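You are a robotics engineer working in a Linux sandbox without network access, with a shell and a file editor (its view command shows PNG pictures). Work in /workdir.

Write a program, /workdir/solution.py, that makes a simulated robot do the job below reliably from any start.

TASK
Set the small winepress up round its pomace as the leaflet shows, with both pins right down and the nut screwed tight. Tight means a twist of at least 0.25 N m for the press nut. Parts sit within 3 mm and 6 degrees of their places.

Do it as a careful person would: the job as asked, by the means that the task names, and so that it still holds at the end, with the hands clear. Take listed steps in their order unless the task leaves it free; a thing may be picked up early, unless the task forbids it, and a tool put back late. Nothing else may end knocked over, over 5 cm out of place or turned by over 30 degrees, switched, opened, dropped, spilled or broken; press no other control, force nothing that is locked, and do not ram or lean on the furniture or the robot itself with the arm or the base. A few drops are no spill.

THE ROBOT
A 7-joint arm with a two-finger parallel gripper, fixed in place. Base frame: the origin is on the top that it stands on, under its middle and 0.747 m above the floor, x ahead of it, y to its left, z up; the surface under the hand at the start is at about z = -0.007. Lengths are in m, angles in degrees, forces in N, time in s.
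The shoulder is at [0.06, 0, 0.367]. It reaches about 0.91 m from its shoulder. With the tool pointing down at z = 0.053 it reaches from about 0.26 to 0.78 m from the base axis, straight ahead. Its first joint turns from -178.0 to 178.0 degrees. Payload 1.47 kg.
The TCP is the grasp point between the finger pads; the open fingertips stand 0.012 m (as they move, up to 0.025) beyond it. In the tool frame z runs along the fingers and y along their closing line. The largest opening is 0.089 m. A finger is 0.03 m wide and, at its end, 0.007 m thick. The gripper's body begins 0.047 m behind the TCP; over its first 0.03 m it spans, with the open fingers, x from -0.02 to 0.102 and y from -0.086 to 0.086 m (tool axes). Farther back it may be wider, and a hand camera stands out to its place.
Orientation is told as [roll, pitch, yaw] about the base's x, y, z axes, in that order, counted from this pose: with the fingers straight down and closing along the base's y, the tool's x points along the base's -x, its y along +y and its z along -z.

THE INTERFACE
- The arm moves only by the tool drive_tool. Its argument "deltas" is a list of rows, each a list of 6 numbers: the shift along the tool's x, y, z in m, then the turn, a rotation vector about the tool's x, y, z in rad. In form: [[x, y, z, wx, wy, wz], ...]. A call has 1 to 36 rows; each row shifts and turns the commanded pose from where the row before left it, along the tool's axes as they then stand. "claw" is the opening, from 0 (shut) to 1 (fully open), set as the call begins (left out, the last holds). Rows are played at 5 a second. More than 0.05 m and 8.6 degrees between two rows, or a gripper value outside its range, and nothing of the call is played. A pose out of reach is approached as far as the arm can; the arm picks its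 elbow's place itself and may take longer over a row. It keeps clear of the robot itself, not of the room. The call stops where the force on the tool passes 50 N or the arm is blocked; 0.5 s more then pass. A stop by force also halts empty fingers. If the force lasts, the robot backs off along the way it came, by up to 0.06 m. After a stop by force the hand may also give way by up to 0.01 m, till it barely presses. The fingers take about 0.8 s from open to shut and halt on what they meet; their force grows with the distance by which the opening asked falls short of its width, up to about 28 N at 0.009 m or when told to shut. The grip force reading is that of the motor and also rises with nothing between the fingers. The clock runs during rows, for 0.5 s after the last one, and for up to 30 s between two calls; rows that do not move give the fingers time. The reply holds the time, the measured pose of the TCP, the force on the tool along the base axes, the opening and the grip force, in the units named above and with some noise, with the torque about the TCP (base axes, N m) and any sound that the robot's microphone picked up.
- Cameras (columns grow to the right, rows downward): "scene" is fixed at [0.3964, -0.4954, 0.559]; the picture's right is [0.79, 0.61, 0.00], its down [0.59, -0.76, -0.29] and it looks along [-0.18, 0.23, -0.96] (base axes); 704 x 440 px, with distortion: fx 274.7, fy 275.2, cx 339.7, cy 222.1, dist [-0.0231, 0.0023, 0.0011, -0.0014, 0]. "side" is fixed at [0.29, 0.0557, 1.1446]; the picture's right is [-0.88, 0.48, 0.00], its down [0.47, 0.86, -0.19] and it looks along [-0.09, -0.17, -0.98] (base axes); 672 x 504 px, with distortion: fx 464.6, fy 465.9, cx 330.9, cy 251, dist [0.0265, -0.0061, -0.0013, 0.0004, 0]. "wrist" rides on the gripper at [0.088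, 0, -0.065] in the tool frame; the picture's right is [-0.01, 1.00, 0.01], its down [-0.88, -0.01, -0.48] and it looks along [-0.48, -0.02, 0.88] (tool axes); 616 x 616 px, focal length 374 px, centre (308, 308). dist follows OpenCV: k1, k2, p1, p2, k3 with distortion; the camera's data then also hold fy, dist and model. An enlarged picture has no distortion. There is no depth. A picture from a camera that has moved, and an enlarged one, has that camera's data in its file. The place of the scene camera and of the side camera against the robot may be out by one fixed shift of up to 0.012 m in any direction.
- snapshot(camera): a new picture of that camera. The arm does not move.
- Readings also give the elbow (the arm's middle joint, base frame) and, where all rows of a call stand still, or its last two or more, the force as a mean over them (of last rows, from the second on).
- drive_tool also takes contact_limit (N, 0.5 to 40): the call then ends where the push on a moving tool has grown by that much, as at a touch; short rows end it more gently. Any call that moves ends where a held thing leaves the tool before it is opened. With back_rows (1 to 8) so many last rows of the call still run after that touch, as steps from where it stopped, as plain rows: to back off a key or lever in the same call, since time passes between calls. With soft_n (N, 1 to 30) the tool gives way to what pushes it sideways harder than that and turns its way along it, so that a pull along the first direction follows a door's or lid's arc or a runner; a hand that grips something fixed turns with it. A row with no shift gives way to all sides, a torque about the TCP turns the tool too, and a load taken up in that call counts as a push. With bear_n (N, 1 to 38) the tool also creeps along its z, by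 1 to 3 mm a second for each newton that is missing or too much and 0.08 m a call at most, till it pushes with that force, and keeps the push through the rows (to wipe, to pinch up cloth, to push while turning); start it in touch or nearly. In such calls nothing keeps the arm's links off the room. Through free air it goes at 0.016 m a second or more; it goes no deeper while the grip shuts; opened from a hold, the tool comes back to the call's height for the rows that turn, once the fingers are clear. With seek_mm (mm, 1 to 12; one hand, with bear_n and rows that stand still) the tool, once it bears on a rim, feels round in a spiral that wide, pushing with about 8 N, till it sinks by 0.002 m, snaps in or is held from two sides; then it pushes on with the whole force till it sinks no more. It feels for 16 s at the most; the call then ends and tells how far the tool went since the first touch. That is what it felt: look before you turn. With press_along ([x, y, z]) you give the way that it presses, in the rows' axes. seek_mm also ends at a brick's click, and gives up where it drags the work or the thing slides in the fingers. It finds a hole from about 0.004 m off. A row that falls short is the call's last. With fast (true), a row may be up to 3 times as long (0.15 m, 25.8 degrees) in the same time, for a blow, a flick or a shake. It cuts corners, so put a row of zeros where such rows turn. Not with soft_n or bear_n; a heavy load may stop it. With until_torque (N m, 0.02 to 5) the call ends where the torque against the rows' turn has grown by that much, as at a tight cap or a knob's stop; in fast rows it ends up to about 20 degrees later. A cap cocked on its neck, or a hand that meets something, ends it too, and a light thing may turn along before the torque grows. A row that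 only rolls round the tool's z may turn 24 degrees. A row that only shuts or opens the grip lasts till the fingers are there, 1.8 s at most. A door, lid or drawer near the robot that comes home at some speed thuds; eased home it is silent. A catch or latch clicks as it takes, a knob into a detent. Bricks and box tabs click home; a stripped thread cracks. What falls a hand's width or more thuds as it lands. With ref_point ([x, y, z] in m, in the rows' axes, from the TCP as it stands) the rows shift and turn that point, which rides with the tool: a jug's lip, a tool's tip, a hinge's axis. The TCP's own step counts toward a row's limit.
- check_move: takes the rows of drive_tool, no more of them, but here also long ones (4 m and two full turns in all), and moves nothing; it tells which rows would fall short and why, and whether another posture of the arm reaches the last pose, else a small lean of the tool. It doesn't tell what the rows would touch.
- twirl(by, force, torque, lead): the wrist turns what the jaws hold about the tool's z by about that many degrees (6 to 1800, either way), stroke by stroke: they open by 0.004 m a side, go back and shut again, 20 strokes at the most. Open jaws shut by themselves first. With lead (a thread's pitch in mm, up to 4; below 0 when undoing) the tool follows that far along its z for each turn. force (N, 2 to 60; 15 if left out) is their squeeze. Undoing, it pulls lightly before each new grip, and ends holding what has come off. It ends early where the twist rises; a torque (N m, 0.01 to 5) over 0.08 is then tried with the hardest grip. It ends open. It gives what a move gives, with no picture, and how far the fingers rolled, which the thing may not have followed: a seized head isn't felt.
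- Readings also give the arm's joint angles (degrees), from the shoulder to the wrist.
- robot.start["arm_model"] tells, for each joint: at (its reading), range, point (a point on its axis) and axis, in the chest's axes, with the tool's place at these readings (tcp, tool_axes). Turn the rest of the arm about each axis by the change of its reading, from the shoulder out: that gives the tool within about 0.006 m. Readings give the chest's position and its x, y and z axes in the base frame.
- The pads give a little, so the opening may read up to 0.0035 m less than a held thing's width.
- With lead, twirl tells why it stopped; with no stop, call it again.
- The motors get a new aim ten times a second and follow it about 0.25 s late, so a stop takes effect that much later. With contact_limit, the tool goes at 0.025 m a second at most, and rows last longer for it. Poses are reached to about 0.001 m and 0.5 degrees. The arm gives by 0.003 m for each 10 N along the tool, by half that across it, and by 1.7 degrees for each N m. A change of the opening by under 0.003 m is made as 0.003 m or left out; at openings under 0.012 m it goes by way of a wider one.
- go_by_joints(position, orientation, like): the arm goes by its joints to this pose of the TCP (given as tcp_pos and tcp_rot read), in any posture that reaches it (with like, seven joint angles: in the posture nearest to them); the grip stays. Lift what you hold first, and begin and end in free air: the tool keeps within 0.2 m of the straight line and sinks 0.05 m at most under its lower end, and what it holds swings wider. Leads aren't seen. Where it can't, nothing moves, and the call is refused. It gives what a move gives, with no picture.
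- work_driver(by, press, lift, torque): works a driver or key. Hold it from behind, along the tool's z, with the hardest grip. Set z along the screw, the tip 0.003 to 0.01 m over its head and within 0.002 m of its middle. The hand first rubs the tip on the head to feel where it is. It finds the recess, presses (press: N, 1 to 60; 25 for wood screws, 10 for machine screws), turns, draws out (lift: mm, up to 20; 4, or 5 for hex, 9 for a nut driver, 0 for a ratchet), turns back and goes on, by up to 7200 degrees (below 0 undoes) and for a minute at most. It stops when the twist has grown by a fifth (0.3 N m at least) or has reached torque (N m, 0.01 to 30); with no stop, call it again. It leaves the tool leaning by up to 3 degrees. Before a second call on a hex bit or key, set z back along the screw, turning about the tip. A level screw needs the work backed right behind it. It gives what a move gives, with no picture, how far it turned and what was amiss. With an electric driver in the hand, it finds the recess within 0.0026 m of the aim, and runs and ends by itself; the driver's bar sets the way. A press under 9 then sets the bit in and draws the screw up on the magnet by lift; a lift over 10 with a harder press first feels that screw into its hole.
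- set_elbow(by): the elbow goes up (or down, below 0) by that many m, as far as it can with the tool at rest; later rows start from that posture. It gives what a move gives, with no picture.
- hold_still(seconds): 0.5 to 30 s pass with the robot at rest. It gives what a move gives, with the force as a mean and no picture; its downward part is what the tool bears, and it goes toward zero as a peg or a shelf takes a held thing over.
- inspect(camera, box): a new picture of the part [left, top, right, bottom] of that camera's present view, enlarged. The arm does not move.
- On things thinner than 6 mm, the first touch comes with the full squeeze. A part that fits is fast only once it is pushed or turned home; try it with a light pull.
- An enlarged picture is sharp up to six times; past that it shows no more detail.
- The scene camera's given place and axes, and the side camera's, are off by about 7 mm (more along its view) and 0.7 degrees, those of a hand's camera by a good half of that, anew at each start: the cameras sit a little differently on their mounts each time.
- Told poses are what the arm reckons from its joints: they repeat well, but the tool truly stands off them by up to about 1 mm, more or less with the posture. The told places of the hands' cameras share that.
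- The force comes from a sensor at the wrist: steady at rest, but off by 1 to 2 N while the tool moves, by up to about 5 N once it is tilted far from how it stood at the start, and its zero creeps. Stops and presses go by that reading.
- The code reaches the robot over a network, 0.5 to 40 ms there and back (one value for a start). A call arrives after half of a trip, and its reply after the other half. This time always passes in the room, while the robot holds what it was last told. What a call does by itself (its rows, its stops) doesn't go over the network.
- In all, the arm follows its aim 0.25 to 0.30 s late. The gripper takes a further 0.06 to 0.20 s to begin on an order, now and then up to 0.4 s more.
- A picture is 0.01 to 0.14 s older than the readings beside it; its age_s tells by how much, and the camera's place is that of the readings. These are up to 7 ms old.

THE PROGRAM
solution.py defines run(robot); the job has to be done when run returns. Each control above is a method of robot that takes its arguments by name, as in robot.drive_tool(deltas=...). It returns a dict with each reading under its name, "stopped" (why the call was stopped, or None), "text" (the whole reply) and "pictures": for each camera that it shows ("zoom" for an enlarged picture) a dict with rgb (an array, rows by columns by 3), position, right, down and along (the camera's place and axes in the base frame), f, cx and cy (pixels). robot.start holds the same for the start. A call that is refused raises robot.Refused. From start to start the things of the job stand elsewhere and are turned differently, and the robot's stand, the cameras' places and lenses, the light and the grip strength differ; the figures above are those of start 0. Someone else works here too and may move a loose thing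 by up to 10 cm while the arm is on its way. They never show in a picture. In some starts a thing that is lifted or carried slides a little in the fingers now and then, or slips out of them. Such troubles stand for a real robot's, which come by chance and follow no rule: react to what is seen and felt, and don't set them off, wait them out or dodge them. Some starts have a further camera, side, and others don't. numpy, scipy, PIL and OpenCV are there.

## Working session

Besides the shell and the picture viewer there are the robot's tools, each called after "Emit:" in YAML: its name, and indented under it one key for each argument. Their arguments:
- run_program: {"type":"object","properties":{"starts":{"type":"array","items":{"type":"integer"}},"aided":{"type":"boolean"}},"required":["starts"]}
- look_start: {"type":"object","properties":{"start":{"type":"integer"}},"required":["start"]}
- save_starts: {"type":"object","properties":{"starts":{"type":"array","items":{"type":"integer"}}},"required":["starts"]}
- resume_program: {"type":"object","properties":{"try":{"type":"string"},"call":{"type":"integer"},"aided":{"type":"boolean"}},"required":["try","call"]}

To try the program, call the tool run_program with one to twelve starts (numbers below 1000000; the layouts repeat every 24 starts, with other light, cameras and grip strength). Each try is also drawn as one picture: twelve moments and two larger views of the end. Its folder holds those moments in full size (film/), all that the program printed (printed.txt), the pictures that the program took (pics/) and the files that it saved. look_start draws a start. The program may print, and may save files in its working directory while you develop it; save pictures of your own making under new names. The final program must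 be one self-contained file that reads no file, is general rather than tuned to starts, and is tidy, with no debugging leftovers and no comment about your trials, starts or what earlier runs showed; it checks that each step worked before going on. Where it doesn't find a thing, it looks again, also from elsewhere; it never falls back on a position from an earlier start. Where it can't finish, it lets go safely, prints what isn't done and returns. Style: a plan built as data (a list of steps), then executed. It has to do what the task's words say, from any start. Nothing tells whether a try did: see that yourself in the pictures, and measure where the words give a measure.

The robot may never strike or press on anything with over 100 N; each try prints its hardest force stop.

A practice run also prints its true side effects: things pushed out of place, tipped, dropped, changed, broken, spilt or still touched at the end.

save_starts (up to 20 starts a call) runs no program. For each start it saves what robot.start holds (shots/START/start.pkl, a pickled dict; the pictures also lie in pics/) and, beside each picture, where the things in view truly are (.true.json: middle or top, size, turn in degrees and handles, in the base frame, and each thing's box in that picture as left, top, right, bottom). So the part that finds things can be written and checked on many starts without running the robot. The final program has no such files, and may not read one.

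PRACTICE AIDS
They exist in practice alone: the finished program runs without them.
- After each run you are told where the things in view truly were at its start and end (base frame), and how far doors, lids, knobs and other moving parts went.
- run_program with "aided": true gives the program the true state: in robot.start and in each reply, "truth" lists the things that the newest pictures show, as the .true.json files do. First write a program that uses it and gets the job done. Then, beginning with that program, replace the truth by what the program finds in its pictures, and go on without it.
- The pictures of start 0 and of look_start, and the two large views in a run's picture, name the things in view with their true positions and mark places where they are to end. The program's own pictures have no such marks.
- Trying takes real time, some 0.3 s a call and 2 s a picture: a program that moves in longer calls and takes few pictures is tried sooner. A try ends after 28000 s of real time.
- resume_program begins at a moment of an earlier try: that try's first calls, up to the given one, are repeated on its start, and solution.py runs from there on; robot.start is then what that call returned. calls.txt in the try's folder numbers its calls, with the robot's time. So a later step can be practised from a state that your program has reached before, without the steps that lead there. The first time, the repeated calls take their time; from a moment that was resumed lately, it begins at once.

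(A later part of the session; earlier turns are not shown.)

```bash
cd /workdir && wc src/*.py && cat src/a_geom.py src/b_models.py
```

```text
  207   933  7635 src/a_geom.py
  257  1778 12515 src/b_models.py
  249  1574 12839 src/c_view.py
  236  1411 11629 src/d_find.py
  151   803  7561 src/e_arm.py
  276  1853 15596 src/f_plan.py
  484  2530 22329 src/g_job.py
 1860 10882 90104 total
"""Sets the small winepress up round its pomace: cage halves, pins, boards, blocks, plate and nut.

Every part has a model made of convex solids. The hand camera finds a part by laying the model's
edges over its pictures; the same models keep the hand clear of things. Poses are 4 x 4 matrices
in the robot's base frame, lengths are in metres (shapes in millimetres), angles in degrees.
"""
import itertools
from contextlib import suppress
from dataclasses import dataclass, field
from functools import cached_property, lru_cache

import cv2
import numpy as np
from scipy.ndimage import binary_dilation, distance_transform_edt
from scipy.sparse import csr_matrix
from scipy.sparse.csgraph import dijkstra
from scipy.spatial import ConvexHull, cKDTree
from scipy.spatial.transform import Rotation

MM = 0.001


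class Trouble(Exception):
    """A step did not go as it should."""


# ---------------------------------------------------------------- poses

def shift(x=0.0, y=0.0, z=0.0):
    pose = np.eye(4)
    pose[:3, 3] = x, y, z
    return pose


def turn(axis, degrees):
    i, j = {"x": (1, 2), "y": (2, 0), "z": (0, 1)}[axis]
    pose = np.eye(4)
    pose[i, i] = pose[j, j] = np.cos(np.radians(degrees))
    pose[j, i] = np.sin(np.radians(degrees))
    pose[i, j] = -pose[j, i]
    return pose


def from_twist(twist):
    """The pose that has this shift and rotation vector."""
    pose = shift(*twist[:3])
    pose[:3, :3] = Rotation.from_rotvec(twist[3:]).as_matrix()
    return pose


def to_twist(pose):
    return np.r_[pose[:3, 3], Rotation.from_matrix(pose[:3, :3]).as_rotvec()]


def inverse(pose):
    back = np.eye(4)
    back[:3, :3] = pose[:3, :3].T
    back[:3, 3] = -pose[:3, 3] @ pose[:3, :3]
    return back


def apply(pose, points):
    return np.asarray(points) @ pose[:3, :3].T + pose[:3, 3]


def norm(vectors):
    return np.linalg.norm(vectors, axis=-1)


def unit(vectors):
    return vectors / np.maximum(norm(vectors), 1e-12)[..., None]


def wrap(degrees):
    return (degrees + 180.0) % 360.0 - 180.0


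def bearing(vector):
    return np.degrees(np.arctan2(vector[1], vector[0]))


def yaw_of(pose):
    return bearing(pose[:, 0])


def tilt_of(pose):
    return np.degrees(np.arccos(np.clip(pose[2, 2], -1, 1)))


def apart(a, b):
    """The distance and the angle between two poses."""
    twist = to_twist(inverse(a) @ b)
    return norm(twist[:3]), np.degrees(norm(twist[3:]))


def thinned(points, cell):
    """Indices of about one point in each cell."""
    return np.unique(np.round(points / cell).astype(int), axis=0, return_index=True)[1]


# ---------------------------------------------------------------- shapes

def box(xs, ys, zs):
    return np.array(list(itertools.product(xs, ys, zs)), float)


def arc(radius, z, x=0.0, y=0.0, start=0.0, end=360.0, sides=24):
    angles = np.radians(np.linspace(start, end, sides + 1))
    return np.c_[x + radius * np.cos(angles), y + radius * np.sin(angles), np.full(sides + 1, z)]


def lathe(profile, x=0.0, y=0.0, sides=20):
    return np.vstack([arc(radius, z, x, y, sides=sides)[:-1] for radius, z in profile])


def ball(radius, x, z):
    angles = np.radians(np.arange(-78.75, 90, 22.5))
    return lathe(zip(radius * np.cos(angles), z + radius * np.sin(angles)), x, sides=14)


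class Shape:
    """Convex solids (paint, corners), sampled along their edges and faces.

    lines are further edges that lie in level faces; fillers are solids without edges to go by.
    """

    def __init__(self, solids, lines=(), fillers=(), step=2.5):
        self.hulls, edges, skin = [], [], []
        for index, (paint, corners) in enumerate([*solids, *fillers]):
            hull = ConvexHull(corners * MM)
            self.hulls.append(planes_of(hull))
            edges += [(index, *edge) for edge in self._edges(hull) if index < len(solids)]
            skin += [(paint, *spot) for spot in self._skin(hull, 1.5 * step * MM)]
        up = np.array([0.0, 0.0, 1.0])
        edges += [(-1, a * MM, b * MM, up, up) for line in lines for a, b in zip(line, line[1:])]
        samples = []
        for owner, a, b, left, right in edges:
            count = max(1, round(norm(b - a) / (step * MM)))
            samples += [np.r_[a + (b - a) * (k + 0.5) / count, unit(b - a), left, right, norm(b - a) / count, owner]
                        for k in range(count)]
        samples = np.array(samples)
        samples = samples[self.distance(samples[:, :3]) > -0.2 * MM]
        self.points, self.tangents, self.left, self.right = np.split(samples[:, :12], 4, axis=1)
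        self.lengths = samples[:, 12]
        self.sharp = (samples[:, 13] < 0) | ((self.left * self.right).sum(1) < 0.75)
        paints, spots, normals = map(np.array, zip(*skin))
        keep = thinned(spots, 1.5 * step * MM)
        keep = keep[self.distance(spots[keep]) > -0.2 * MM]
        self.paints, self.spots, self.normals = paints[keep], spots[keep], normals[keep]
        rims = self.points[self.sharp]
        self.cloud = np.vstack([self.spots, rims[thinned(rims, step * MM)]])
        self.coarse = self.cloud[thinned(self.cloud, 0.018)]
        self.middle = (self.cloud.min(0) + self.cloud.max(0)) / 2
        self.radius = norm(self.cloud - self.middle).max()

    @staticmethod
    def _edges(hull):
        for face, others in enumerate(hull.neighbors):
            for corner, other in enumerate(others):
                left, right = hull.equations[[face, other], :3]
                if other > face and left @ right < 0.9999:
                    yield (*hull.points[np.delete(hull.simplices[face], corner)], left, right)

    @staticmethod
    def _skin(hull, step):
        for corners, plane in zip(hull.points[hull.simplices], hull.equations):
            count = int(np.ceil(norm(np.cross(*(corners[1:] - corners[0]))) / step ** 2))
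            weights = (0.3 + np.outer(np.arange(count), [0.7549, 0.5698])) % 1
            weights = np.where(weights.sum(1, keepdims=True) > 1, 1 - weights, weights)
            for spot in corners[0] + weights @ (corners[1:] - corners[0]):
                yield spot, plane[:3]

    def distance(self, points):
        return hull_distance(self.hulls, points)

    def laid(self, tilt):
        """The pose in which the shape, so tilted, stands on the level z = 0 with its middle over the origin."""
        return shift(*-apply(tilt, self.middle)[:2], -apply(tilt, self.cloud)[:, 2].min()) @ tilt

    def outline(self, eye):
        """Which edge samples face this eye, and which of them lie on a solid's silhouette."""
        sight = eye - self.points
        left, right = (sight * self.left).sum(1) > 0, (sight * self.right).sum(1) > 0
        return (left != right) | (left & right & self.sharp), left != right


def planes_of(hull):
    return np.unique(hull.equations.round(6), axis=0)


def hull_distance(hulls, points):
    """How far the points lie outside the nearest convex hull, at least."""
    return np.min([(planes[:, :3] @ points.T + planes[:, 3:]).max(0) for planes in hulls], axis=0)


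def hidden(hulls, points, eye, margin=-0.3 * MM):
    """Which points lie behind one of the convex hulls, grown by the margin."""
    behind = np.zeros(len(points), bool)
    for planes in hulls:
        here = planes[:, :3] @ points.T + planes[:, 3:] - margin
        there = (planes[:, :3] @ eye + planes[:, 3] - margin)[:, None]
        crossing = np.abs(here) / (np.abs(here) + np.abs(there) + 1e-12)
        enter = np.where(here > 0, np.where(there > 0, 2.0, crossing), 0.0).max(0)
        leave = np.where((here <= 0) & (there > 0), crossing, 1.0).min(0)
        behind |= enter < leave
    return behind


# ---------------------------------------------------------------- the hand

DOWN = turn("x", 180)
WIDEST = 89.0
FINGER_HULLS = 10
CAMERA = np.array([0.088, 0.0, -0.065])


def fingertip(opening):
    """How far the fingertips stand beyond the TCP (mm) at this opening (mm): they swing on 55 mm links."""
    return np.sqrt(55.0 ** 2 - (opening / 2 - 9.0) ** 2) - 30.0


@lru_cache(maxsize=None)
def hand_solids(opening):
    """Corners of the fingers, the palm, the wrist and the camera in the tool's axes (mm)."""
    half, tip = opening / 2, fingertip(opening)
    swing = np.degrees(np.arcsin(35.5 / 55) - np.arcsin((half - 9) / 55))
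    joint = box([-15, 15], [half + 6, half + 18], [tip - 52, tip - 41])
    knuckle = [[x, y, z] for x in (-7, 7) for y, z in ((0, -6), (50, 13), (53, 22), (42, 45), (31, 38))]
    finger = [box([-16, 16], [half, half + 7], [tip - 40, tip]),
              box([-9, 9], [half + 7, half + 14], [tip - 42, tip - 8.5]),
              np.vstack([joint, joint + [0, 15, -15]]),
              np.vstack([joint, box([-15, 15], [14, 26], [-76])]),
              apply(turn("x", swing), knuckle) + [0, 35, -91]]
    palm = np.vstack([box([-23, 23], [-52, 52], [-47]), box([-38, 38], [-50, 50], [-130, -150])])
    camera = box([70, 116], [-20, 20], [-104, -60])
    bracket = np.vstack([box([30], [-8, 8], [-135, -115]), box([85], [-12, 12], [-100, -80])])
    return (finger + [corners * [1, -1, 1] for corners in finger]
            + [palm, camera, bracket, box([-59, -30], [-18, 18], [-123, -81]), box([-42, 42], [-42, 42], [-250, -150])])


@lru_cache(maxsize=None)
def hand_corners(opening):
    return np.vstack(hand_solids(opening)) * MM


@lru_cache(maxsize=None)
def hand_hulls(opening):
    return [planes_of(ConvexHull(corners * MM)) for corners in hand_solids(opening)]


@lru_cache(maxsize=None)
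def hand_cloud(opening):
    return Shape([("grey", corners) for corners in hand_solids(opening)], step=16.0).coarse


def stand_shape():
    """The robot's own plate, foot and camera pole."""
    solids = [box([-138, 140], [-131, 218], [72, 100]), lathe([(116, 0), (116, 72)]),
              lathe([(68, 100), (68, 430)], 60), lathe([(25, 100), (25, 600)], -100, 170)]
    return Shape([("grey", corners) for corners in solids], step=8.0)


# ---------------------------------------------------------------- the parts

TRAY_FLOOR, POMACE_TOP, SPINDLE_TOP, SOCKET_X = 45.0, 119.5, 218.0, 85.0
HALF_HEIGHT, TOP_LUG = 110.0, 99.5
PIN_SHAFT, PIN_LENGTH = 96.0, 119.0
BOARD_HEIGHT, BLOCK_HEIGHT, BLOCK_X, PLATE_HEIGHT = 15.5, 34.0, 28.0, 28.0


def base_marks():
    """The sockets and the spout, which tell how the base is turned."""
    sockets = (SOCKET_X, -SOCKET_X)
    solids = [("red", lathe([(8.9, TRAY_FLOOR - 1), (8.9, 60.8)], x)) for x in sockets]
    solids += [("red", box([9 * side, 12 * side], [111, 137.6], [40, 52.8])) for side in (1, -1)]
    return solids, [arc(3.5, 60.8, x, sides=12) for x in sockets]


def base_shape():
    solids, lines = base_marks()
    solids += [("steel", lathe([(7, POMACE_TOP), (7, 212.5), (4.1, SPINDLE_TOP)]))]
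    lines += [arc(radius, 58.7, start=95, end=445, sides=72) for radius in (113, 107.8)]
    lines += [arc(54.8, POMACE_TOP, sides=36)]
    fillers = [("red", lathe([(113, 40), (113, TRAY_FLOOR)], sides=36)),
               ("wood", lathe([(57, TRAY_FLOOR), (57, 105), (54.6, POMACE_TOP)], sides=24))]
    fillers += [("red", np.vstack([arc(radius, z, start=a, end=a + 15, sides=1) for radius in (108.8, 113)
                                   for z in (TRAY_FLOOR, 58.6)])) for a in np.arange(97.5, 440, 15)]
    return Shape(solids, lines, fillers, step=3.0)


def half_shape():
    stave = np.vstack([box([62], [-9.4, 9.4], [0, HALF_HEIGHT]), box([70.2], [-10.5, 10.5], [0, HALF_HEIGHT])])
    lugs = [(1, 24.8), (1, 90.0), (-1, 34.4), (-1, TOP_LUG)]
    hoops = [(18.0, 34.4), (83.5, TOP_LUG)]
    solids = [("wood", apply(turn("z", angle), stave)) for angle in range(10, 180, 20)]
    solids += [("red", lathe([(8.7, z - 6.5), (8.7, z)], side * SOCKET_X)) for side, z in lugs]
    lines = [arc(3.7, z, side * SOCKET_X, sides=12) for side, z in lugs]
    lines += [line for low, high in hoops
              for line in (arc(73, low, end=180, sides=27), arc(71.4, high, end=180, sides=9))]
    fillers = [("red", np.vstack([arc(73, z, start=angle, end=angle + 20, sides=3) for z in hoop]
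                                 + [arc(71, z, start=angle, end=angle + 20, sides=1) for z in hoop]))
               for hoop in hoops for angle in range(0, 180, 20)]
    fillers += [("red", np.vstack([box([side * x], [y], [z - 6.5, z]) for x, y in ((72, 3), (79, 3), (83, 8), (67, 27))]))
                for side, z in lugs]
    return Shape(solids, lines, fillers, step=3.0)


def board_shape():
    outline = [np.vstack([arc(57.9, z, start=1, end=179, sides=18)]) for z in (0, BOARD_HEIGHT)]
    knob = lathe([(7.5, BOARD_HEIGHT), (7.5, 42.1), (5.6, 45)], y=38)
    return Shape([("wood", np.vstack(outline)), ("knob", knob)], [arc(9, BOARD_HEIGHT, start=10, end=170, sides=8)])


def nut_shape():
    bar = apply(turn("y", 90), lathe([(5.7, -54), (5.7, 54)], -21, sides=14))
    solids = [lathe([(16, 0), (16, 28)], sides=24), bar, ball(9.6, 54, 21), ball(9.6, -54, 21)]
    return Shape([("red", corners) for corners in solids], [arc(7.3, 28)])


def pin_shape():
    return Shape([("steel", lathe([(1.5, 0), (3, 4), (3, PIN_SHAFT)], sides=14)),
                  ("brass", lathe([(5.5, PIN_SHAFT), (8, 98.1), (8, 116.2), (6.2, PIN_LENGTH)]))])


def plate_shape():
    return Shape([("grey", lathe([(48, 0), (48, 6)], sides=48)),
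                  ("grey", lathe([(15.5, 6), (15.5, PLATE_HEIGHT)], sides=24))], [arc(7.9, PLATE_HEIGHT)])


def wooden_box(x, y, z):
    return Shape([("wood", box([-x / 2, x / 2], [-y / 2, y / 2], [0, z]))])


# ---------------------------------------------------------------- how the parts are held

@dataclass(eq=False)
class Grip:
    """A way to hold a part: the tool's pose in the part's axes, the pinched point in the tool's, the width (mm)."""
    tool: np.ndarray
    anchor: np.ndarray
    width: int
    cost: float
    lifts: bool = True

    @property
    def opening(self):
        return min(self.width + 10, int(WIDEST))


def pinches(point, width, headings, leans, depth, aside=0.0, cost=0.0, axes=np.eye(4), lifts=True):
    """Grips on a point of a part, which lies depth from the fingertips and aside of their middle (mm).

    A heading is the side that the camera is on; a lean below zero brings the camera over the part.
    Both are counted from a hand that comes down the z of the given axes.
    """
    anchor = shift(aside * MM, 0, (fingertip(width) - depth) * MM)
    return [Grip(shift(*np.array(point) * MM) @ axes @ turn("z", heading) @ turn("y", lean) @ DOWN @ inverse(anchor),
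                 anchor, width, cost + min((lean / 25) ** 2, 4), lifts) for heading in headings for lean in leans]


def half_grips():
    """By the top of a stave, or by an end stave between its lugs."""
    grips = []
    for angle in range(30, 151, 20):
        stave, headings, cost = turn("z", angle), (angle - 90, angle + 90), abs(angle - 90) / 15
        for lean in (-35, -26, -18, 18, 26, 35):
            grips += pinches(apply(stave, [65.8, 0, 101]), 12, headings, [lean], 10, lean / 10, cost + lean / 100)
        for lean in (-52, 52):
            grips += pinches(apply(stave, [65.8, 0, 104]), 12, headings, [lean], 10, lean / 6, cost + 2)
    for (angle, heading, z), lean in itertools.product(((10, -80, 54), (170, -100, 64)), (58, 72, 108)):
        point = apply(turn("z", angle), [66.1, 0, z + (lean - 90) / 4])
        grips += pinches(point, 8, [heading], [lean], 3, cost=5) + pinches(point, 8, [heading + 180], [-lean], 3, cost=5)
    return grips


def pin_grips():
    """By the head, from above or, where the pin lies flat, with a corner of the pads; the shaft serves for pulling."""
    grips = (pinches((0, 0, 108), 16, [0], (0, -8, 8), 9, aside=-5)
             + pinches((0, 0, 112), 16, [0], (-35, -28, -20, 0, 20, 30), 3.5, cost=0.6)
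             + pinches((0, 0, 110), 16, [0], (-35, -28, -20, -10), 7, aside=6, cost=0.4))
    for lean, depth, aside in ((32, 5, 13), (45, 3.7, 12.3), (58, 3, 11), (72, 2.7, 7.5), (87, 5, 0), (105, 2.7, -6)):
        grips += [grip for side in (1, -1) for grip in pinches((0, 0, 107.5), 16, [0], [side * lean], depth, -side * aside, 2)]
    for z, heading in itertools.product((15, 50), (0, 180)):
        grips += pinches((0, 0, z), 6, [heading], [0], 1.2, cost=4, axes=turn("y", 93), lifts=False)
    return grips + [grip for side in (1, -1) for grip in pinches((0, 0, 10), 6, [0], [side * 130], 0.8, side * 15, 5, lifts=False)]


def board_grips():
    """By the knob, or by the faces where the board has fallen over."""
    headings, leans = range(0, 360, 15), (-55, -40, -30, -20, -10, 0, 10, 20, 30, 40)
    grips = pinches((0, 38, 36), 15, headings, leans, 7) + pinches((0, 38, 40), 15, headings, leans, 2, cost=1.5)
    for angle in (15, 40, 140, 165):
        rim = turn("z", angle - 90)
        grips += pinches(apply(rim, [0, 49, 7.7]), 15, (0, 180), (-25, 0, 25), 5, cost=6, axes=rim @ turn("x", -90))
    return grips


def block_grips():
    """By the ends or by the sides; the steep ones serve to turn the block over."""
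    leans = (-35, -25, -15, -8, 0, 8, 15, 25, 35)
    return (pinches((0, 0, 28), 78, [0], leans, 4) + pinches((0, 0, 30), 78, [0], leans, 2, cost=0.7)
            + pinches((0, 0, 23), 24, [90], leans, 9, cost=0.3)
            + pinches((0, 0, 17), 78, [0], (-60, -45, -30, 30, 45, 60), -4, cost=2)
            + pinches((0, 24, 22), 24, [90], (0, 30, 45, 60), 4, cost=2)
            + pinches((0, -24, 22), 24, [90], (0, -30, -45, -60), 4, cost=2)
            + pinches((3, 0, 17), 34, [90], (-35, -15, 0, 25), 2, cost=3, axes=turn("y", 90)))


def plate_grips():
    """By the hub, or across the rim where the plate lies on its hub."""
    return (pinches((0, 0, 19), 31, [0], (0, -8, 8), 9) + pinches((0, 0, 21), 31, [0], (-35, -25, -15, 15, 25, 35), 5)
            + pinches((0, 0, 23), 31, [0], [-55], 3, cost=2))


def nut_grips():
    """By the hub, or by a ball for pulling."""
    return (pinches((0, 0, 17), 31, [0], [0], 10)
            + pinches((0, 0, 19), 31, (0, -22, 22), (-45, -35, -25, -15, 15, 25, 35), 7)
            + pinches((0, 0, 8), 31, [0], (-145, -130, -115, 115, 130, 145), 4, cost=2)
            + pinches((54, 0, 21), 19, range(-30, 31, 15), (30, 45, 58), 4, 5, cost=4, lifts=False)
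            + pinches((54, 0, 21), 19, range(150, 211, 15), (-30, -45, -58), 4, -5, cost=4, lifts=False))


@dataclass(eq=False)
class Kind:
    """A sort of thing. It looks the same after a turn by its symmetry; 0 stands for any turn.

    tumbles are the tilts in which it may come to rest, other than upright.
    """
    name: str
    shape: Shape
    count: int
    symmetry: int
    grips: list = field(default_factory=list)
    tumbles: list = field(default_factory=list)
    reversible: bool = False

    @cached_property
    def turns(self):
        """The turns that leave the thing as it looks."""
        over = shift(z=2 * self.shape.middle[2]) @ turn("y", 180)
        return [turn("z", angle) @ side for side in [np.eye(4), over][:1 + self.reversible]
                for angle in range(0, 360, self.symmetry or 15)]

    @cached_property
    def rests(self):
        return [np.eye(4)] + [turn(axis, angle) for axis, angle in self.tumbles]

    @cached_property
    def slants(self):
        """Tilts all round, some twenty degrees apart."""
        return [turn("y", tilt) @ turn("z", side) for tilt in range(0, 101 if self.reversible else 181, 20)
                for side in np.linspace(0, self.symmetry, 2 + int(self.symmetry * np.sin(np.radians(tilt)) / 24))[:-1]]


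BASE = Kind("press base", base_shape(), 1, 360)
HALF = Kind("cage half", half_shape(), 2, 360, half_grips(), [("x", -90), ("x", 90), ("x", 180)])
PIN = Kind("pin", pin_shape(), 2, 0, pin_grips(), [("y", 87)])
PIN_BLOCK = Kind("pin block", wooden_box(90, 40, 40), 1, 180)
BOARD = Kind("board", board_shape(), 2, 360, board_grips(), [("x", 137), ("x", 90)])
BLOCK = Kind("block", wooden_box(24, 78, BLOCK_HEIGHT), 2, 180, block_grips(), [("y", 90), ("x", 90)], True)
PLATE = Kind("plate", plate_shape(), 1, 0, plate_grips(), [("x", 180)])
NUT = Kind("nut", nut_shape(), 1, 180, nut_grips(), [("x", 171), ("x", 90)])
KINDS = [BASE, HALF, BOARD, PLATE, NUT, PIN_BLOCK, BLOCK, PIN]
```

```bash
cd /workdir && cat src/c_view.py
```

```text
# ---------------------------------------------------------------- pictures

def warped(image, warp, size):
    return cv2.warpPerspective(image, warp, tuple(size), flags=cv2.INTER_LINEAR | cv2.WARP_INVERSE_MAP)


def blurred(image, width):
    return cv2.GaussianBlur(image, (0, 0), width)


class View:
    """A picture of the hand camera, with the hand as it stood."""

    def __init__(self, picture, mount, tool, opening):
        self.rgb = np.ascontiguousarray(picture["rgb"], np.uint8)
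        self.told = shift(*picture["position"])
        self.told[:3, :3] = Rotation.from_matrix(np.c_[picture["right"], picture["down"], picture["along"]]).as_matrix()
        self.pose = self.told @ mount
        self.focal = picture["f"]
        self.centre = np.array([picture["cx"], picture["cy"]]) - 0.5
        self.size = np.array(self.rgb.shape[1::-1])
        self.tool, self.opening = tool, opening
        self.lab = cv2.cvtColor(blurred(self.rgb.astype(np.float32) / 255, 0.7), cv2.COLOR_RGB2Lab)

    @property
    def eye(self):
        return self.pose[:3, 3]

    def project(self, points):
        local = (points - self.eye) @ self.pose[:3, :3]
        return self.centre + self.focal * local[..., :2] / np.maximum(local[..., 2:], 1e-3)

    def on_level(self, pixels, z):
        """Where the rays through these pixels meet the level z."""
        rays = np.c_[(pixels - self.centre) / self.focal, np.ones(len(pixels))] @ self.pose[:3, :3].T
        return self.eye + rays * (z - self.eye[2]) / rays[:, 2:]

    def covers(self, pixels, border=4):
        return ((pixels > border) & (pixels < self.size - 1 - border)).all(-1)

    def colours(self, pixels):
        grid = np.asarray(pixels, np.float32).reshape(len(pixels), -1, 2)
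        found = cv2.remap(self.lab, grid, None, cv2.INTER_LINEAR, borderMode=cv2.BORDER_REPLICATE)
        return found.reshape(*pixels.shape[:-1], 3)

    def warp(self, corner, cell):
        """The map from cells of the level through the corner to pixels."""
        lens = np.array([[self.focal, 0, self.centre[0]], [0, self.focal, self.centre[1]], [0, 0, 1]])
        return lens @ self.pose[:3, :3].T @ np.c_[[cell, 0, 0], [0, cell, 0], corner - self.eye]

    def plan(self, image, corner, cell, size):
        """The image laid out on the level through the corner: columns run along x, rows along y."""
        return warped(image, self.warp(corner, cell), size)

    def patch(self, solids, pose):
        """The pixels that these convex solids cover."""
        mask = np.zeros(self.lab.shape[:2], np.float32)
        for corners in solids:
            points = apply(pose, corners)
            if ((points - self.eye) @ self.pose[:3, 2]).min() > 0.01:
                cv2.fillConvexPoly(mask, cv2.convexHull(self.project(points).round().astype(np.int32)), 1.0)
        return mask

    @cached_property
    def clear(self):
        """The pixels that the hand leaves free."""
        hand = hand_solids(self.opening)[:FINGER_HULLS] + [box([-26, 26], [-52, 52], [-47, -70])]
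        return 1 - cv2.dilate(self.patch([corners * MM for corners in hand], self.tool), np.ones((13, 13)))

    @cached_property
    def strokes(self):
        """For each of eight directions on the level, how well each pixel shows an edge that runs so."""
        dx, dy = (cv2.Sobel(self.lab, -1, *order, scale=1 / 8) for order in ((1, 0), (0, 1)))
        tensor = ((dx + 1j * dy) ** 2).sum(2)
        slope, strength = np.sqrt(tensor), np.sqrt(np.abs(tensor))
        columns, rows = np.meshgrid(*(np.arange(n) - c for n, c in zip(self.size, self.centre)))
        normal = np.dstack([slope.real, slope.imag, -(slope.real * columns + slope.imag * rows) / self.focal])
        run = np.arctan2(normal @ self.pose[1, :3], normal @ self.pose[0, :3]).astype(np.float32) + np.pi / 2
        strength = self.clear * strength ** 2 / (strength ** 2 + 6)
        return [strength * np.maximum(np.cos(2 * run - k * np.pi / 4), 0) ** 3 for k in range(8)]

    def shows(self, shape, pose, local, others):
        """Which of these points of a shape are in the picture and hidden by nothing."""
        points = apply(pose, local)
        seen = self.covers(self.project(points))
        seen[seen] = ~hidden(shape.hulls, local[seen], apply(inverse(pose), self.eye))
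        sight = apply(pose, shape.middle) - self.eye
        screens = [(hand_hulls(self.opening)[:FINGER_HULLS + 1], self.tool)]
        for other, place in others:
            towards = apply(place, other.middle) - self.eye
            share = np.clip(towards @ sight / (sight @ sight), 0, 1)
            if norm(towards - share * sight) < other.radius + share * shape.radius:
                screens.append((other.hulls, place))
        for hulls, place in screens:
            back = inverse(place)
            seen[seen] = ~hidden(hulls, apply(back, points[seen]), apply(back, self.eye), 0.5 * MM)
        return seen

    def edges(self, shape, pose, others=()):
        """Indices of the shape's edge samples that can be seen."""
        facing = np.flatnonzero(shape.outline(apply(inverse(pose), self.eye))[0])
        return facing[self.shows(shape, pose, shape.points[facing], others)]

    def share(self, shape, pose, others):
        """How much of a shape is in sight."""
        facing = (unit(apply(inverse(pose), self.eye) - shape.spots) * shape.normals).sum(1) > 0.4
        spots = shape.spots[facing][::3]
        spots = spots[~hidden(shape.hulls, spots, apply(inverse(pose), self.eye))]
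        return self.shows(shape, pose, spots, others).sum() / max(len(spots), 1)

    def probe(self, shape, pose, index, reach):
        """Edge samples as pixels, with their normals, their weights and the contrast across each.

        The normals of near samples are longer than a pixel, as if these were seen from farther off.
        """
        points = apply(pose, shape.points[index])
        pixels, scale = self.project(points), np.maximum(0.16 / ((points - self.eye) @ self.pose[:3, 2:3]), 1)
        run = self.project(points + shape.tangents[index] @ pose[:3, :3].T * shape.lengths[index, None]) - pixels
        along = unit(run) * scale
        across = along[:, ::-1] * [1, -1]
        line = pixels[:, None] + np.arange(-reach - 1, reach + 1.25, 0.5)[:, None] * across[:, None]
        before, on, after = (self.colours(line + k * along[:, None]) for k in (-1.5, 0, 1.5))
        profile = (before + on + after) / 3
        contrast = norm(profile[:, 2:] - profile[:, :-2]) - norm(after - before)[:, 1:-1] / 3
        return pixels, across, np.minimum(norm(run / scale) / 4, 1.5), np.maximum(contrast, 0)

    def match(self, shape, pose, index, reach):
        """For edge samples: the pixel of the likeliest edge near each, a gauge across it and its weight."""
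        pixels, across, weights, contrast = self.probe(shape, pose, index, reach)
        offsets = np.arange(-reach, reach + 0.25, 0.5)
        low, mid, high = contrast[:, :-2], contrast[:, 1:-1], contrast[:, 2:]
        merit = np.where((mid >= low) & (mid > high) & (mid > 0.8), mid / (mid + 5), 0)
        pick = np.arange(len(index)), (merit * np.exp(-0.7 * (offsets / reach) ** 2)).argmax(1)
        fine = 0.25 * (high - low)[pick] / np.maximum((2 * mid - low - high)[pick], 1e-6)
        found = offsets[pick[1]] + np.clip(fine, -0.25, 0.25)
        return pixels + found[:, None] * across, across / norm(across)[:, None] ** 2, weights * merit[pick]


def align(shape, place, size, views, others, reaches):
    """The state at which the poses place(state, view) lay the shape's edges on those of the pictures.

    The state is counted in units of its likely error, so what the pictures leave open stays at zero.
    """
    state = np.zeros(size)
    for count, reach in enumerate(reaches):
        if count % 2 == 0:
            seen = [(view, view.edges(shape, place(state, view), others)) for view in views]
        slopes, misses, weights = [], [], []
        for view, index in seen:
            if len(index) < 8:
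                continue
            found, across, weight = view.match(shape, place(state, view), index, reach)
            here, *nudged = (view.project(apply(place(state + nudge, view), shape.points[index]))
                             for nudge in [0, *0.01 * np.eye(size)])
            slopes.append(((np.array(nudged) - here) * across).sum(2).T / 0.01)
            misses.append(((found - here) * across).sum(1))
            weights.append(weight)
        if not slopes:
            break
        slope, miss, weight = np.vstack(slopes), np.concatenate(misses), np.concatenate(weights)
        step = np.zeros(size)
        for width in (1.0, 0.6, 0.4, 0.3, 0.3):
            trust = 0.5 * weight / (1 + ((miss - slope @ step) / (width * reach)) ** 2)
            step = np.linalg.solve((slope.T * trust) @ slope + np.eye(size), (slope.T * trust) @ miss - state)
        state += step
    return state


def twist_scale(freedom):
    return np.r_[np.array(freedom[:3]) * MM, np.radians(freedom[3:])]


def fit(shape, pose, views, freedom, others=(), reaches=(8, 5, 3, 2, 1.5), frame=None):
    """Moves a pose till the shape's edges lie on those of the pictures.

    freedom gives the likely error of the pose (3 x mm, 3 x degrees) in the frame's axes;
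    without a frame these are the robot's axes, put at the shape's middle.
    """
    frame = shift(*apply(pose, shape.middle)) if frame is None else frame
    local, scale = inverse(frame) @ pose, twist_scale(freedom)

    def place(state, view=None):
        return frame @ from_twist(state * scale) @ local

    return place(align(shape, place, 6, views, others, reaches))


def calibrate(shape, pose, views):
    """The pose of an upright shape seen from all round, and how the camera sits off its told place."""
    scale = np.r_[twist_scale((8, 8, 8, 0.03, 0.03, 4)), twist_scale((4, 4, 4, 0.6, 0.6, 0.6))]

    def place(state, view):
        pose_error, mount = map(from_twist, np.split(state * scale, 2))
        return view.pose @ inverse(view.told @ mount) @ pose @ pose_error

    pose_error, mount = map(from_twist, np.split(align(shape, place, 12, views, (), (14, 10, 8, 6, 4, 3, 2, 1.5)) * scale, 2))
    return pose @ pose_error, mount


def support(shape, pose, views, others=()):
    """The share of the shape's visible edges that the pictures show."""
    met = total = 0.0
    for view in views:
        index = view.edges(shape, pose, others)
        if len(index) < 8:
            continue
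        slack = np.clip(round(1.2 * MM * view.focal / norm(apply(pose, shape.middle) - view.eye)) / 2, 1, 3)
        _, _, weights, contrast = view.probe(shape, pose, index, slack)
        low, mid, high = contrast[:, :-2], contrast[:, 1:-1], contrast[:, 2:]
        peak = np.where((mid >= low) & (mid > high), mid, 0).max(1)
        weights = weights * np.where(shape.outline(apply(inverse(pose), view.eye))[1][index], 1.0, 0.5)
        met += weights @ np.clip((peak - 0.7) / 2.3, 0, 1)
        total += weights.sum()
    return met / (total + 2)



PAINTS = {"red": (5, 52, 0.45, 9), "wood": (35, 125, 0.08, 0.9), "grey": (-180, 180, 0, 0.3)}


def likeness(shape, pose, views, others=()):
    """How well the pictures bear a shape out, by its edges and by the hue and strength of its paints."""
    right = []
    for view in views:
        facing = (unit(apply(inverse(pose), view.eye) - shape.spots) * shape.normals).sum(1) > 0.4
        index = np.flatnonzero(facing & np.isin(shape.paints, list(PAINTS)))[::3]
        index = index[view.shows(shape, pose, shape.spots[index], others)]
        if len(index):
            light, *tint = view.colours(view.project(apply(pose, shape.spots[index]))).T
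            first, last, weakest, strongest = np.array([PAINTS[paint] for paint in shape.paints[index]]).T
            hue, strength = bearing(tint), np.hypot(*tint) / (light + 16)
            right += list((hue >= first) & (hue <= last) & (strength >= weakest) & (strength <= strongest))
    return support(shape, pose, views, others) * (min(1.0, 0.6 + 0.6 * np.mean(right)) if right else 1.0)


def on_table(view, others, table):
    """The pixels that show the table top: there the grain agrees with that of another picture."""
    def grain(light, clear):
        light = np.log(light + 16)
        band = (blurred(light, 0.8) - blurred(light, 2.5)) * cv2.erode(clear, np.ones((7, 7)))
        return band / np.sqrt(blurred(band ** 2, 3) + 1e-6)

    own, agreement = grain(view.lab[..., 0], view.clear), 0
    for other in others:
        warp = other.warp([0, 0, table], 1) @ np.linalg.inv(view.warp([0, 0, table], 1))
        theirs = grain(warped(other.lab[..., 0], warp, view.size), warped(other.clear, warp, view.size))
        agreement = np.maximum(agreement, blurred(own * theirs, 9))
    return (agreement > 0.33).astype(np.float32)
```

```bash
cd /workdir && cat src/d_find.py
```

```text
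# ---------------------------------------------------------------- finding things

class Search:
    """Matches the level edges of shapes against pictures, over a patch of the table."""

    def __init__(self, views, low, high, table, cell):
        self.views, self.cell = views, cell
        self.corner = np.r_[low, table]
        self.size = np.ceil((np.array(high) - low) / cell).astype(int)
        self.layers = {}

    def layer(self, height):
        """The pictures' edges laid out on one level, by direction."""
        if height not in self.layers:
            corner, total, seen = self.corner + [0, 0, height], 0, 0
            for view in self.views:
                width = 1 + 2 * round(0.75 * self.cell * view.focal / max(view.eye[2] - corner[2], 0.1))
                spread = [cv2.dilate(image, np.ones((width, width))) for image in view.strokes]
                total = total + np.array([view.plan(image, corner, self.cell, self.size) for image in spread])
                seen = seen + view.plan(view.clear, corner, self.cell, self.size)
            self.layers[height] = (total / (seen + 0.15) * 255).astype(np.uint8)
        return self.layers[height]

    def likely(self, shape, rest, symmetry, count):
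        """The likeliest poses, with their scores, of a shape that lies over the table in the given way."""
        points, tangents = apply(rest, shape.points), shape.tangents @ rest[:3, :3].T
        above = apply(inverse(rest), apply(rest, shape.middle) + [0, 0, 10])
        upper = np.maximum(shape.left @ rest[2, :3], shape.right @ rest[2, :3]) > 0.1
        index = np.flatnonzero(shape.outline(above)[0] & upper & (np.abs(tangents[:, 2]) < 0.7))
        index = index[~hidden(shape.hulls, shape.points[index], above)]
        index = index[thinned(points[index], max(2 * self.cell, shape.lengths[index].sum() / 50))]
        layers = [self.layer(round(z / 0.005) * 0.005) for z in points[index, 2]]
        border = int(norm(points[:, :2]).max() / self.cell) + 2
        columns, rows = self.size - 2 * border
        best, yaws = np.zeros((rows, columns), np.uint16), np.zeros((rows, columns))
        turns = max(1, round(np.radians(symmetry) * shape.radius / (2.5 * self.cell)))
        for yaw in np.arange(turns) * symmetry / turns:
            cells = (apply(turn("z", yaw), points[index]) / self.cell).round().astype(int) + border
            runs = ((bearing(tangents[index].T) + yaw) / 22.5).round().astype(int) % 8
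            score = np.zeros_like(best)
            for layer, (x, y, _), run in zip(layers, cells, runs):
                score += layer[run, y:y + rows, x:x + columns]
            yaws[score > best] = yaw
            best = np.maximum(best, score)
        best, poses = blurred(best.astype(np.float32), 0.8), []
        for _ in range(count):
            _, score, _, (x, y) = cv2.minMaxLoc(best)
            cv2.circle(best, (x, y), round(0.02 / self.cell), 0.0, -1)
            place = self.corner + np.array([x + border, y + border, 0]) * self.cell
            poses.append((score / (len(index) + 8), shift(*place) @ turn("z", yaws[y, x]) @ rest))
        return poses

    def best(self, kind, tilts, count, height=0.0):
        """The likeliest poses of a thing at one of these tilts, whose lowest point is at this height."""
        rests = [shift(z=height) @ kind.shape.laid(tilt) for tilt in tilts]
        found = [find for rest in rests for find in self.likely(kind.shape, rest, kind.symmetry, max(2, count // len(rests)))]
        return [pose for _, pose in sorted(found, key=lambda find: -find[0])[:count]]


@dataclass(eq=False)
class Thing:
    """A thing in the room. It moves with its holder: the arm, another thing or none."""
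    kind: Kind
    local: np.ndarray
    holder: object = None
    seat: object = None
    nudges: int = 0

    @property
    def shape(self):
        return self.kind.shape

    @property
    def middle(self):
        return apply(self.pose, self.shape.middle)

    @property
    def pose(self):
        return self.local if self.holder is None else self.holder.pose @ self.local

    @pose.setter
    def pose(self, pose):
        self.local = pose if self.holder is None else inverse(self.holder.pose) @ pose

    @property
    def freedom(self):
        """How far the thing may be off where it was last seen or set down."""
        if self.kind is PIN and tilt_of(self.pose) < 10:
            return (0.6, 0.6, 1.5, 0.5, 0.5, 0.1) if self.holder else (3, 3, 0.5, 2, 2, 0.1)
        return (2, 2, 0.7, 0.7, 0.7, 2) if self.holder else STANDING

    def give_to(self, holder):
        pose, self.holder = self.pose, holder
        self.pose = pose


REACH_LOW, REACH_HIGH = np.array([-0.3, -1.0]), np.array([1.0, 1.0])
TALLEST = 0.32
SEEN, SURE = 0.55, 0.75
STANDING, FREE = (4, 4, 0.3, 0.1, 0.1, 3), (4, 4, 4, 6, 6, 6)


class Scene:
    """What is known of the table: its height, the things on it, and the space that may hold others."""

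    def __init__(self):
        self.table = -0.005
        self.things = []
        self.lost = [Thing(kind, shift(0.4)) for kind in KINDS for _ in range(kind.count)]
        self.stand = stand_shape()
        self.unknown = cKDTree(np.empty((0, 3)))

    def all_of(self, kind):
        return [thing for thing in self.things if thing.kind is kind]

    def besides(self, *left_out):
        return [(self.stand, np.eye(4))] + [(thing.shape, thing.pose) for thing in self.things if thing not in left_out]

    def cloud(self, *left_out):
        return np.vstack([apply(pose, shape.cloud) for shape, pose in self.besides(*left_out)])

    def lose(self, thing):
        thing.give_to(None)
        thing.seat = None
        self.things.remove(thing)
        self.lost = sorted([*self.lost, thing], key=lambda thing: KINDS.index(thing.kind))

    def regain(self, thing):
        self.lost.remove(thing)
        self.things = sorted([*self.things, thing], key=lambda thing: KINDS.index(thing.kind))

    def measure(self, thing, views, freedom, frame=None, reaches=(10, 7, 5, 3, 2, 1.5)):
        """Brings a thing's pose up to date; False if the pictures do not show it about there."""
        others, best, most = self.besides(thing), None, SEEN
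        frame = shift(*thing.middle) if frame is None else frame
        nudges = 2 * np.diag(twist_scale(freedom))[np.array(freedom) > 1]
        for nudge in [np.zeros(6), *nudges, *-nudges]:
            start = frame @ from_twist(nudge)
            pose = fit(thing.shape, start @ inverse(frame) @ thing.pose, views, freedom, others, reaches, start)
            merit = likeness(thing.shape, pose, views, others) - 0.06 * nudge.any()
            if merit > most:
                best, most = pose, merit
            if most > 0.85:
                break
        if best is not None:
            thing.pose = best
        return best is not None

    def pin_holes(self):
        """The poses of a pin in the free holes of the pin block."""
        holes = [block.pose @ shift(x, 0, 0.005) for block in self.all_of(PIN_BLOCK) for x in (-0.025, 0.025)]
        return [hole for hole in holes if all(apart(hole, pin.pose)[0] > 0.01 for pin in self.all_of(PIN))]

    def guesses(self, thing, search, close):
        """Lists of poses that a lost thing may have, the likelier lists first."""
        kind = thing.kind
        if kind is PIN:
            yield self.pin_holes()
        else:
            yield search.best(kind, kind.rests[:1], 6)
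        if kind.tumbles:
            yield search.best(kind, kind.rests[1:], 9)
        if kind.tumbles and close:
            yield [shift(z=-fall) @ thing.pose for fall in np.arange(0, thing.pose[2, 3] - self.table, 0.008)]
            for height in (0.0, 0.045, 0.125, 0.02, 0.155, 0.07, 0.1, 0.18):
                yield search.best(kind, kind.slants, 16, height)

    def settle(self, kind, pose, views, close):
        """Fits a guess to the pictures; a thing that nearly lies flat on the table is taken to do so."""
        shape, others = kind.shape, self.besides()
        if close:
            pose = fit(shape, pose, views, FREE, others, (8, 6, 4, 3, 2, 1.5))
            ups = np.array([(rest @ spin)[2, :3] for rest in kind.rests for spin in kind.turns]) @ pose[:3, :3].T
            up, middle = ups[ups[:, 2].argmax()], apply(pose, shape.middle)
            flat = shift(*middle[:2], self.table) @ shape.laid(from_twist([0, 0, 0, up[1], -up[0], 0]) @ pose)
            if up[2] < 0.998 or norm(apply(flat, shape.middle) - middle) > 2.5 * MM:
                return pose
            pose = flat
        return fit(shape, pose, views, STANDING, others, (6, 4, 3, 2))

    def gaps(self, points, *left_out):
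        """How far each point lies outside the known things."""
        return np.min([shape.distance(apply(inverse(pose), points)) for shape, pose in self.besides(*left_out)], axis=0)

    def roofed(self, thing):
        """Whether something keeps a thing from being lifted."""
        body = apply(thing.pose, thing.shape.cloud)
        if self.stand.distance(body * [1, 1, 0] + [0, 0, 0.09]).min() < 0.008:
            return True
        for shape, pose in self.besides(thing):
            inside = [(shape.distance(apply(inverse(pose), body + [0, 0, rise])) < -2 * MM).sum()
                      for rise in np.arange(0, 0.06, 0.004)]
            if max(inside) > 3 and not inside[0]:
                return True
        return False

    def has_room(self, shape, pose):
        """Whether a shape could lie so: on the table or on a thing, and inside of none."""
        body = apply(pose, shape.cloud)
        gaps, height = self.gaps(body), body[:, 2].min() - self.table
        return (gaps < MM).mean() < 0.3 and height > -5 * MM and min(height, gaps.min()) < 5 * MM

    def find(self, thing, search, close):
        """Looks for a lost thing in pictures from afar, or in close ones, which show it at any slant too."""
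        others, best, most = self.besides(), thing.pose, 0.0
        for guesses in self.guesses(thing, search, close):
            for pose in guesses:
                views = [view for view in search.views if view.covers(view.project(apply(pose, thing.shape.middle)), 10)]
                pose = self.settle(thing.kind, pose, views, close)
                merit = likeness(thing.shape, pose, views, others) if len(views) > close else 0.0
                if merit > most and self.has_room(thing.shape, pose):
                    best, most = pose, merit
            if most > (SURE if close else SEEN):
                break
        if most > SEEN or not close:
            thing.pose = best
        if most > SEEN:
            self.regain(thing)

    def carve(self, views):
        """Keeps as unknown the space through which no picture shows the table or a known thing."""
        cell, masks, points = 0.02, [], []
        size = ((REACH_HIGH - REACH_LOW) / cell).astype(int)
        for view in views:
            known = view.patch([apply(pose, shape.cloud) for shape, pose in self.besides()[1:]], np.eye(4)) * view.clear
            mask = np.maximum(on_table(view, [other for other in views if other is not view], self.table), known)
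            masks.append(blurred(mask, 10))
        free = False
        for z in self.table + np.arange(cell, TALLEST, cell):
            for view, mask in zip(views, masks):
                free |= view.plan(mask, np.r_[REACH_LOW, z], cell, size) > 0.7
            points += [np.r_[REACH_LOW + index * cell, z] for index in np.argwhere(~free.T)]
        points = np.array(points)
        self.unknown = cKDTree(points[cKDTree(self.stand.cloud[:, :2]).query(points[:, :2])[0] > 0.09])
```

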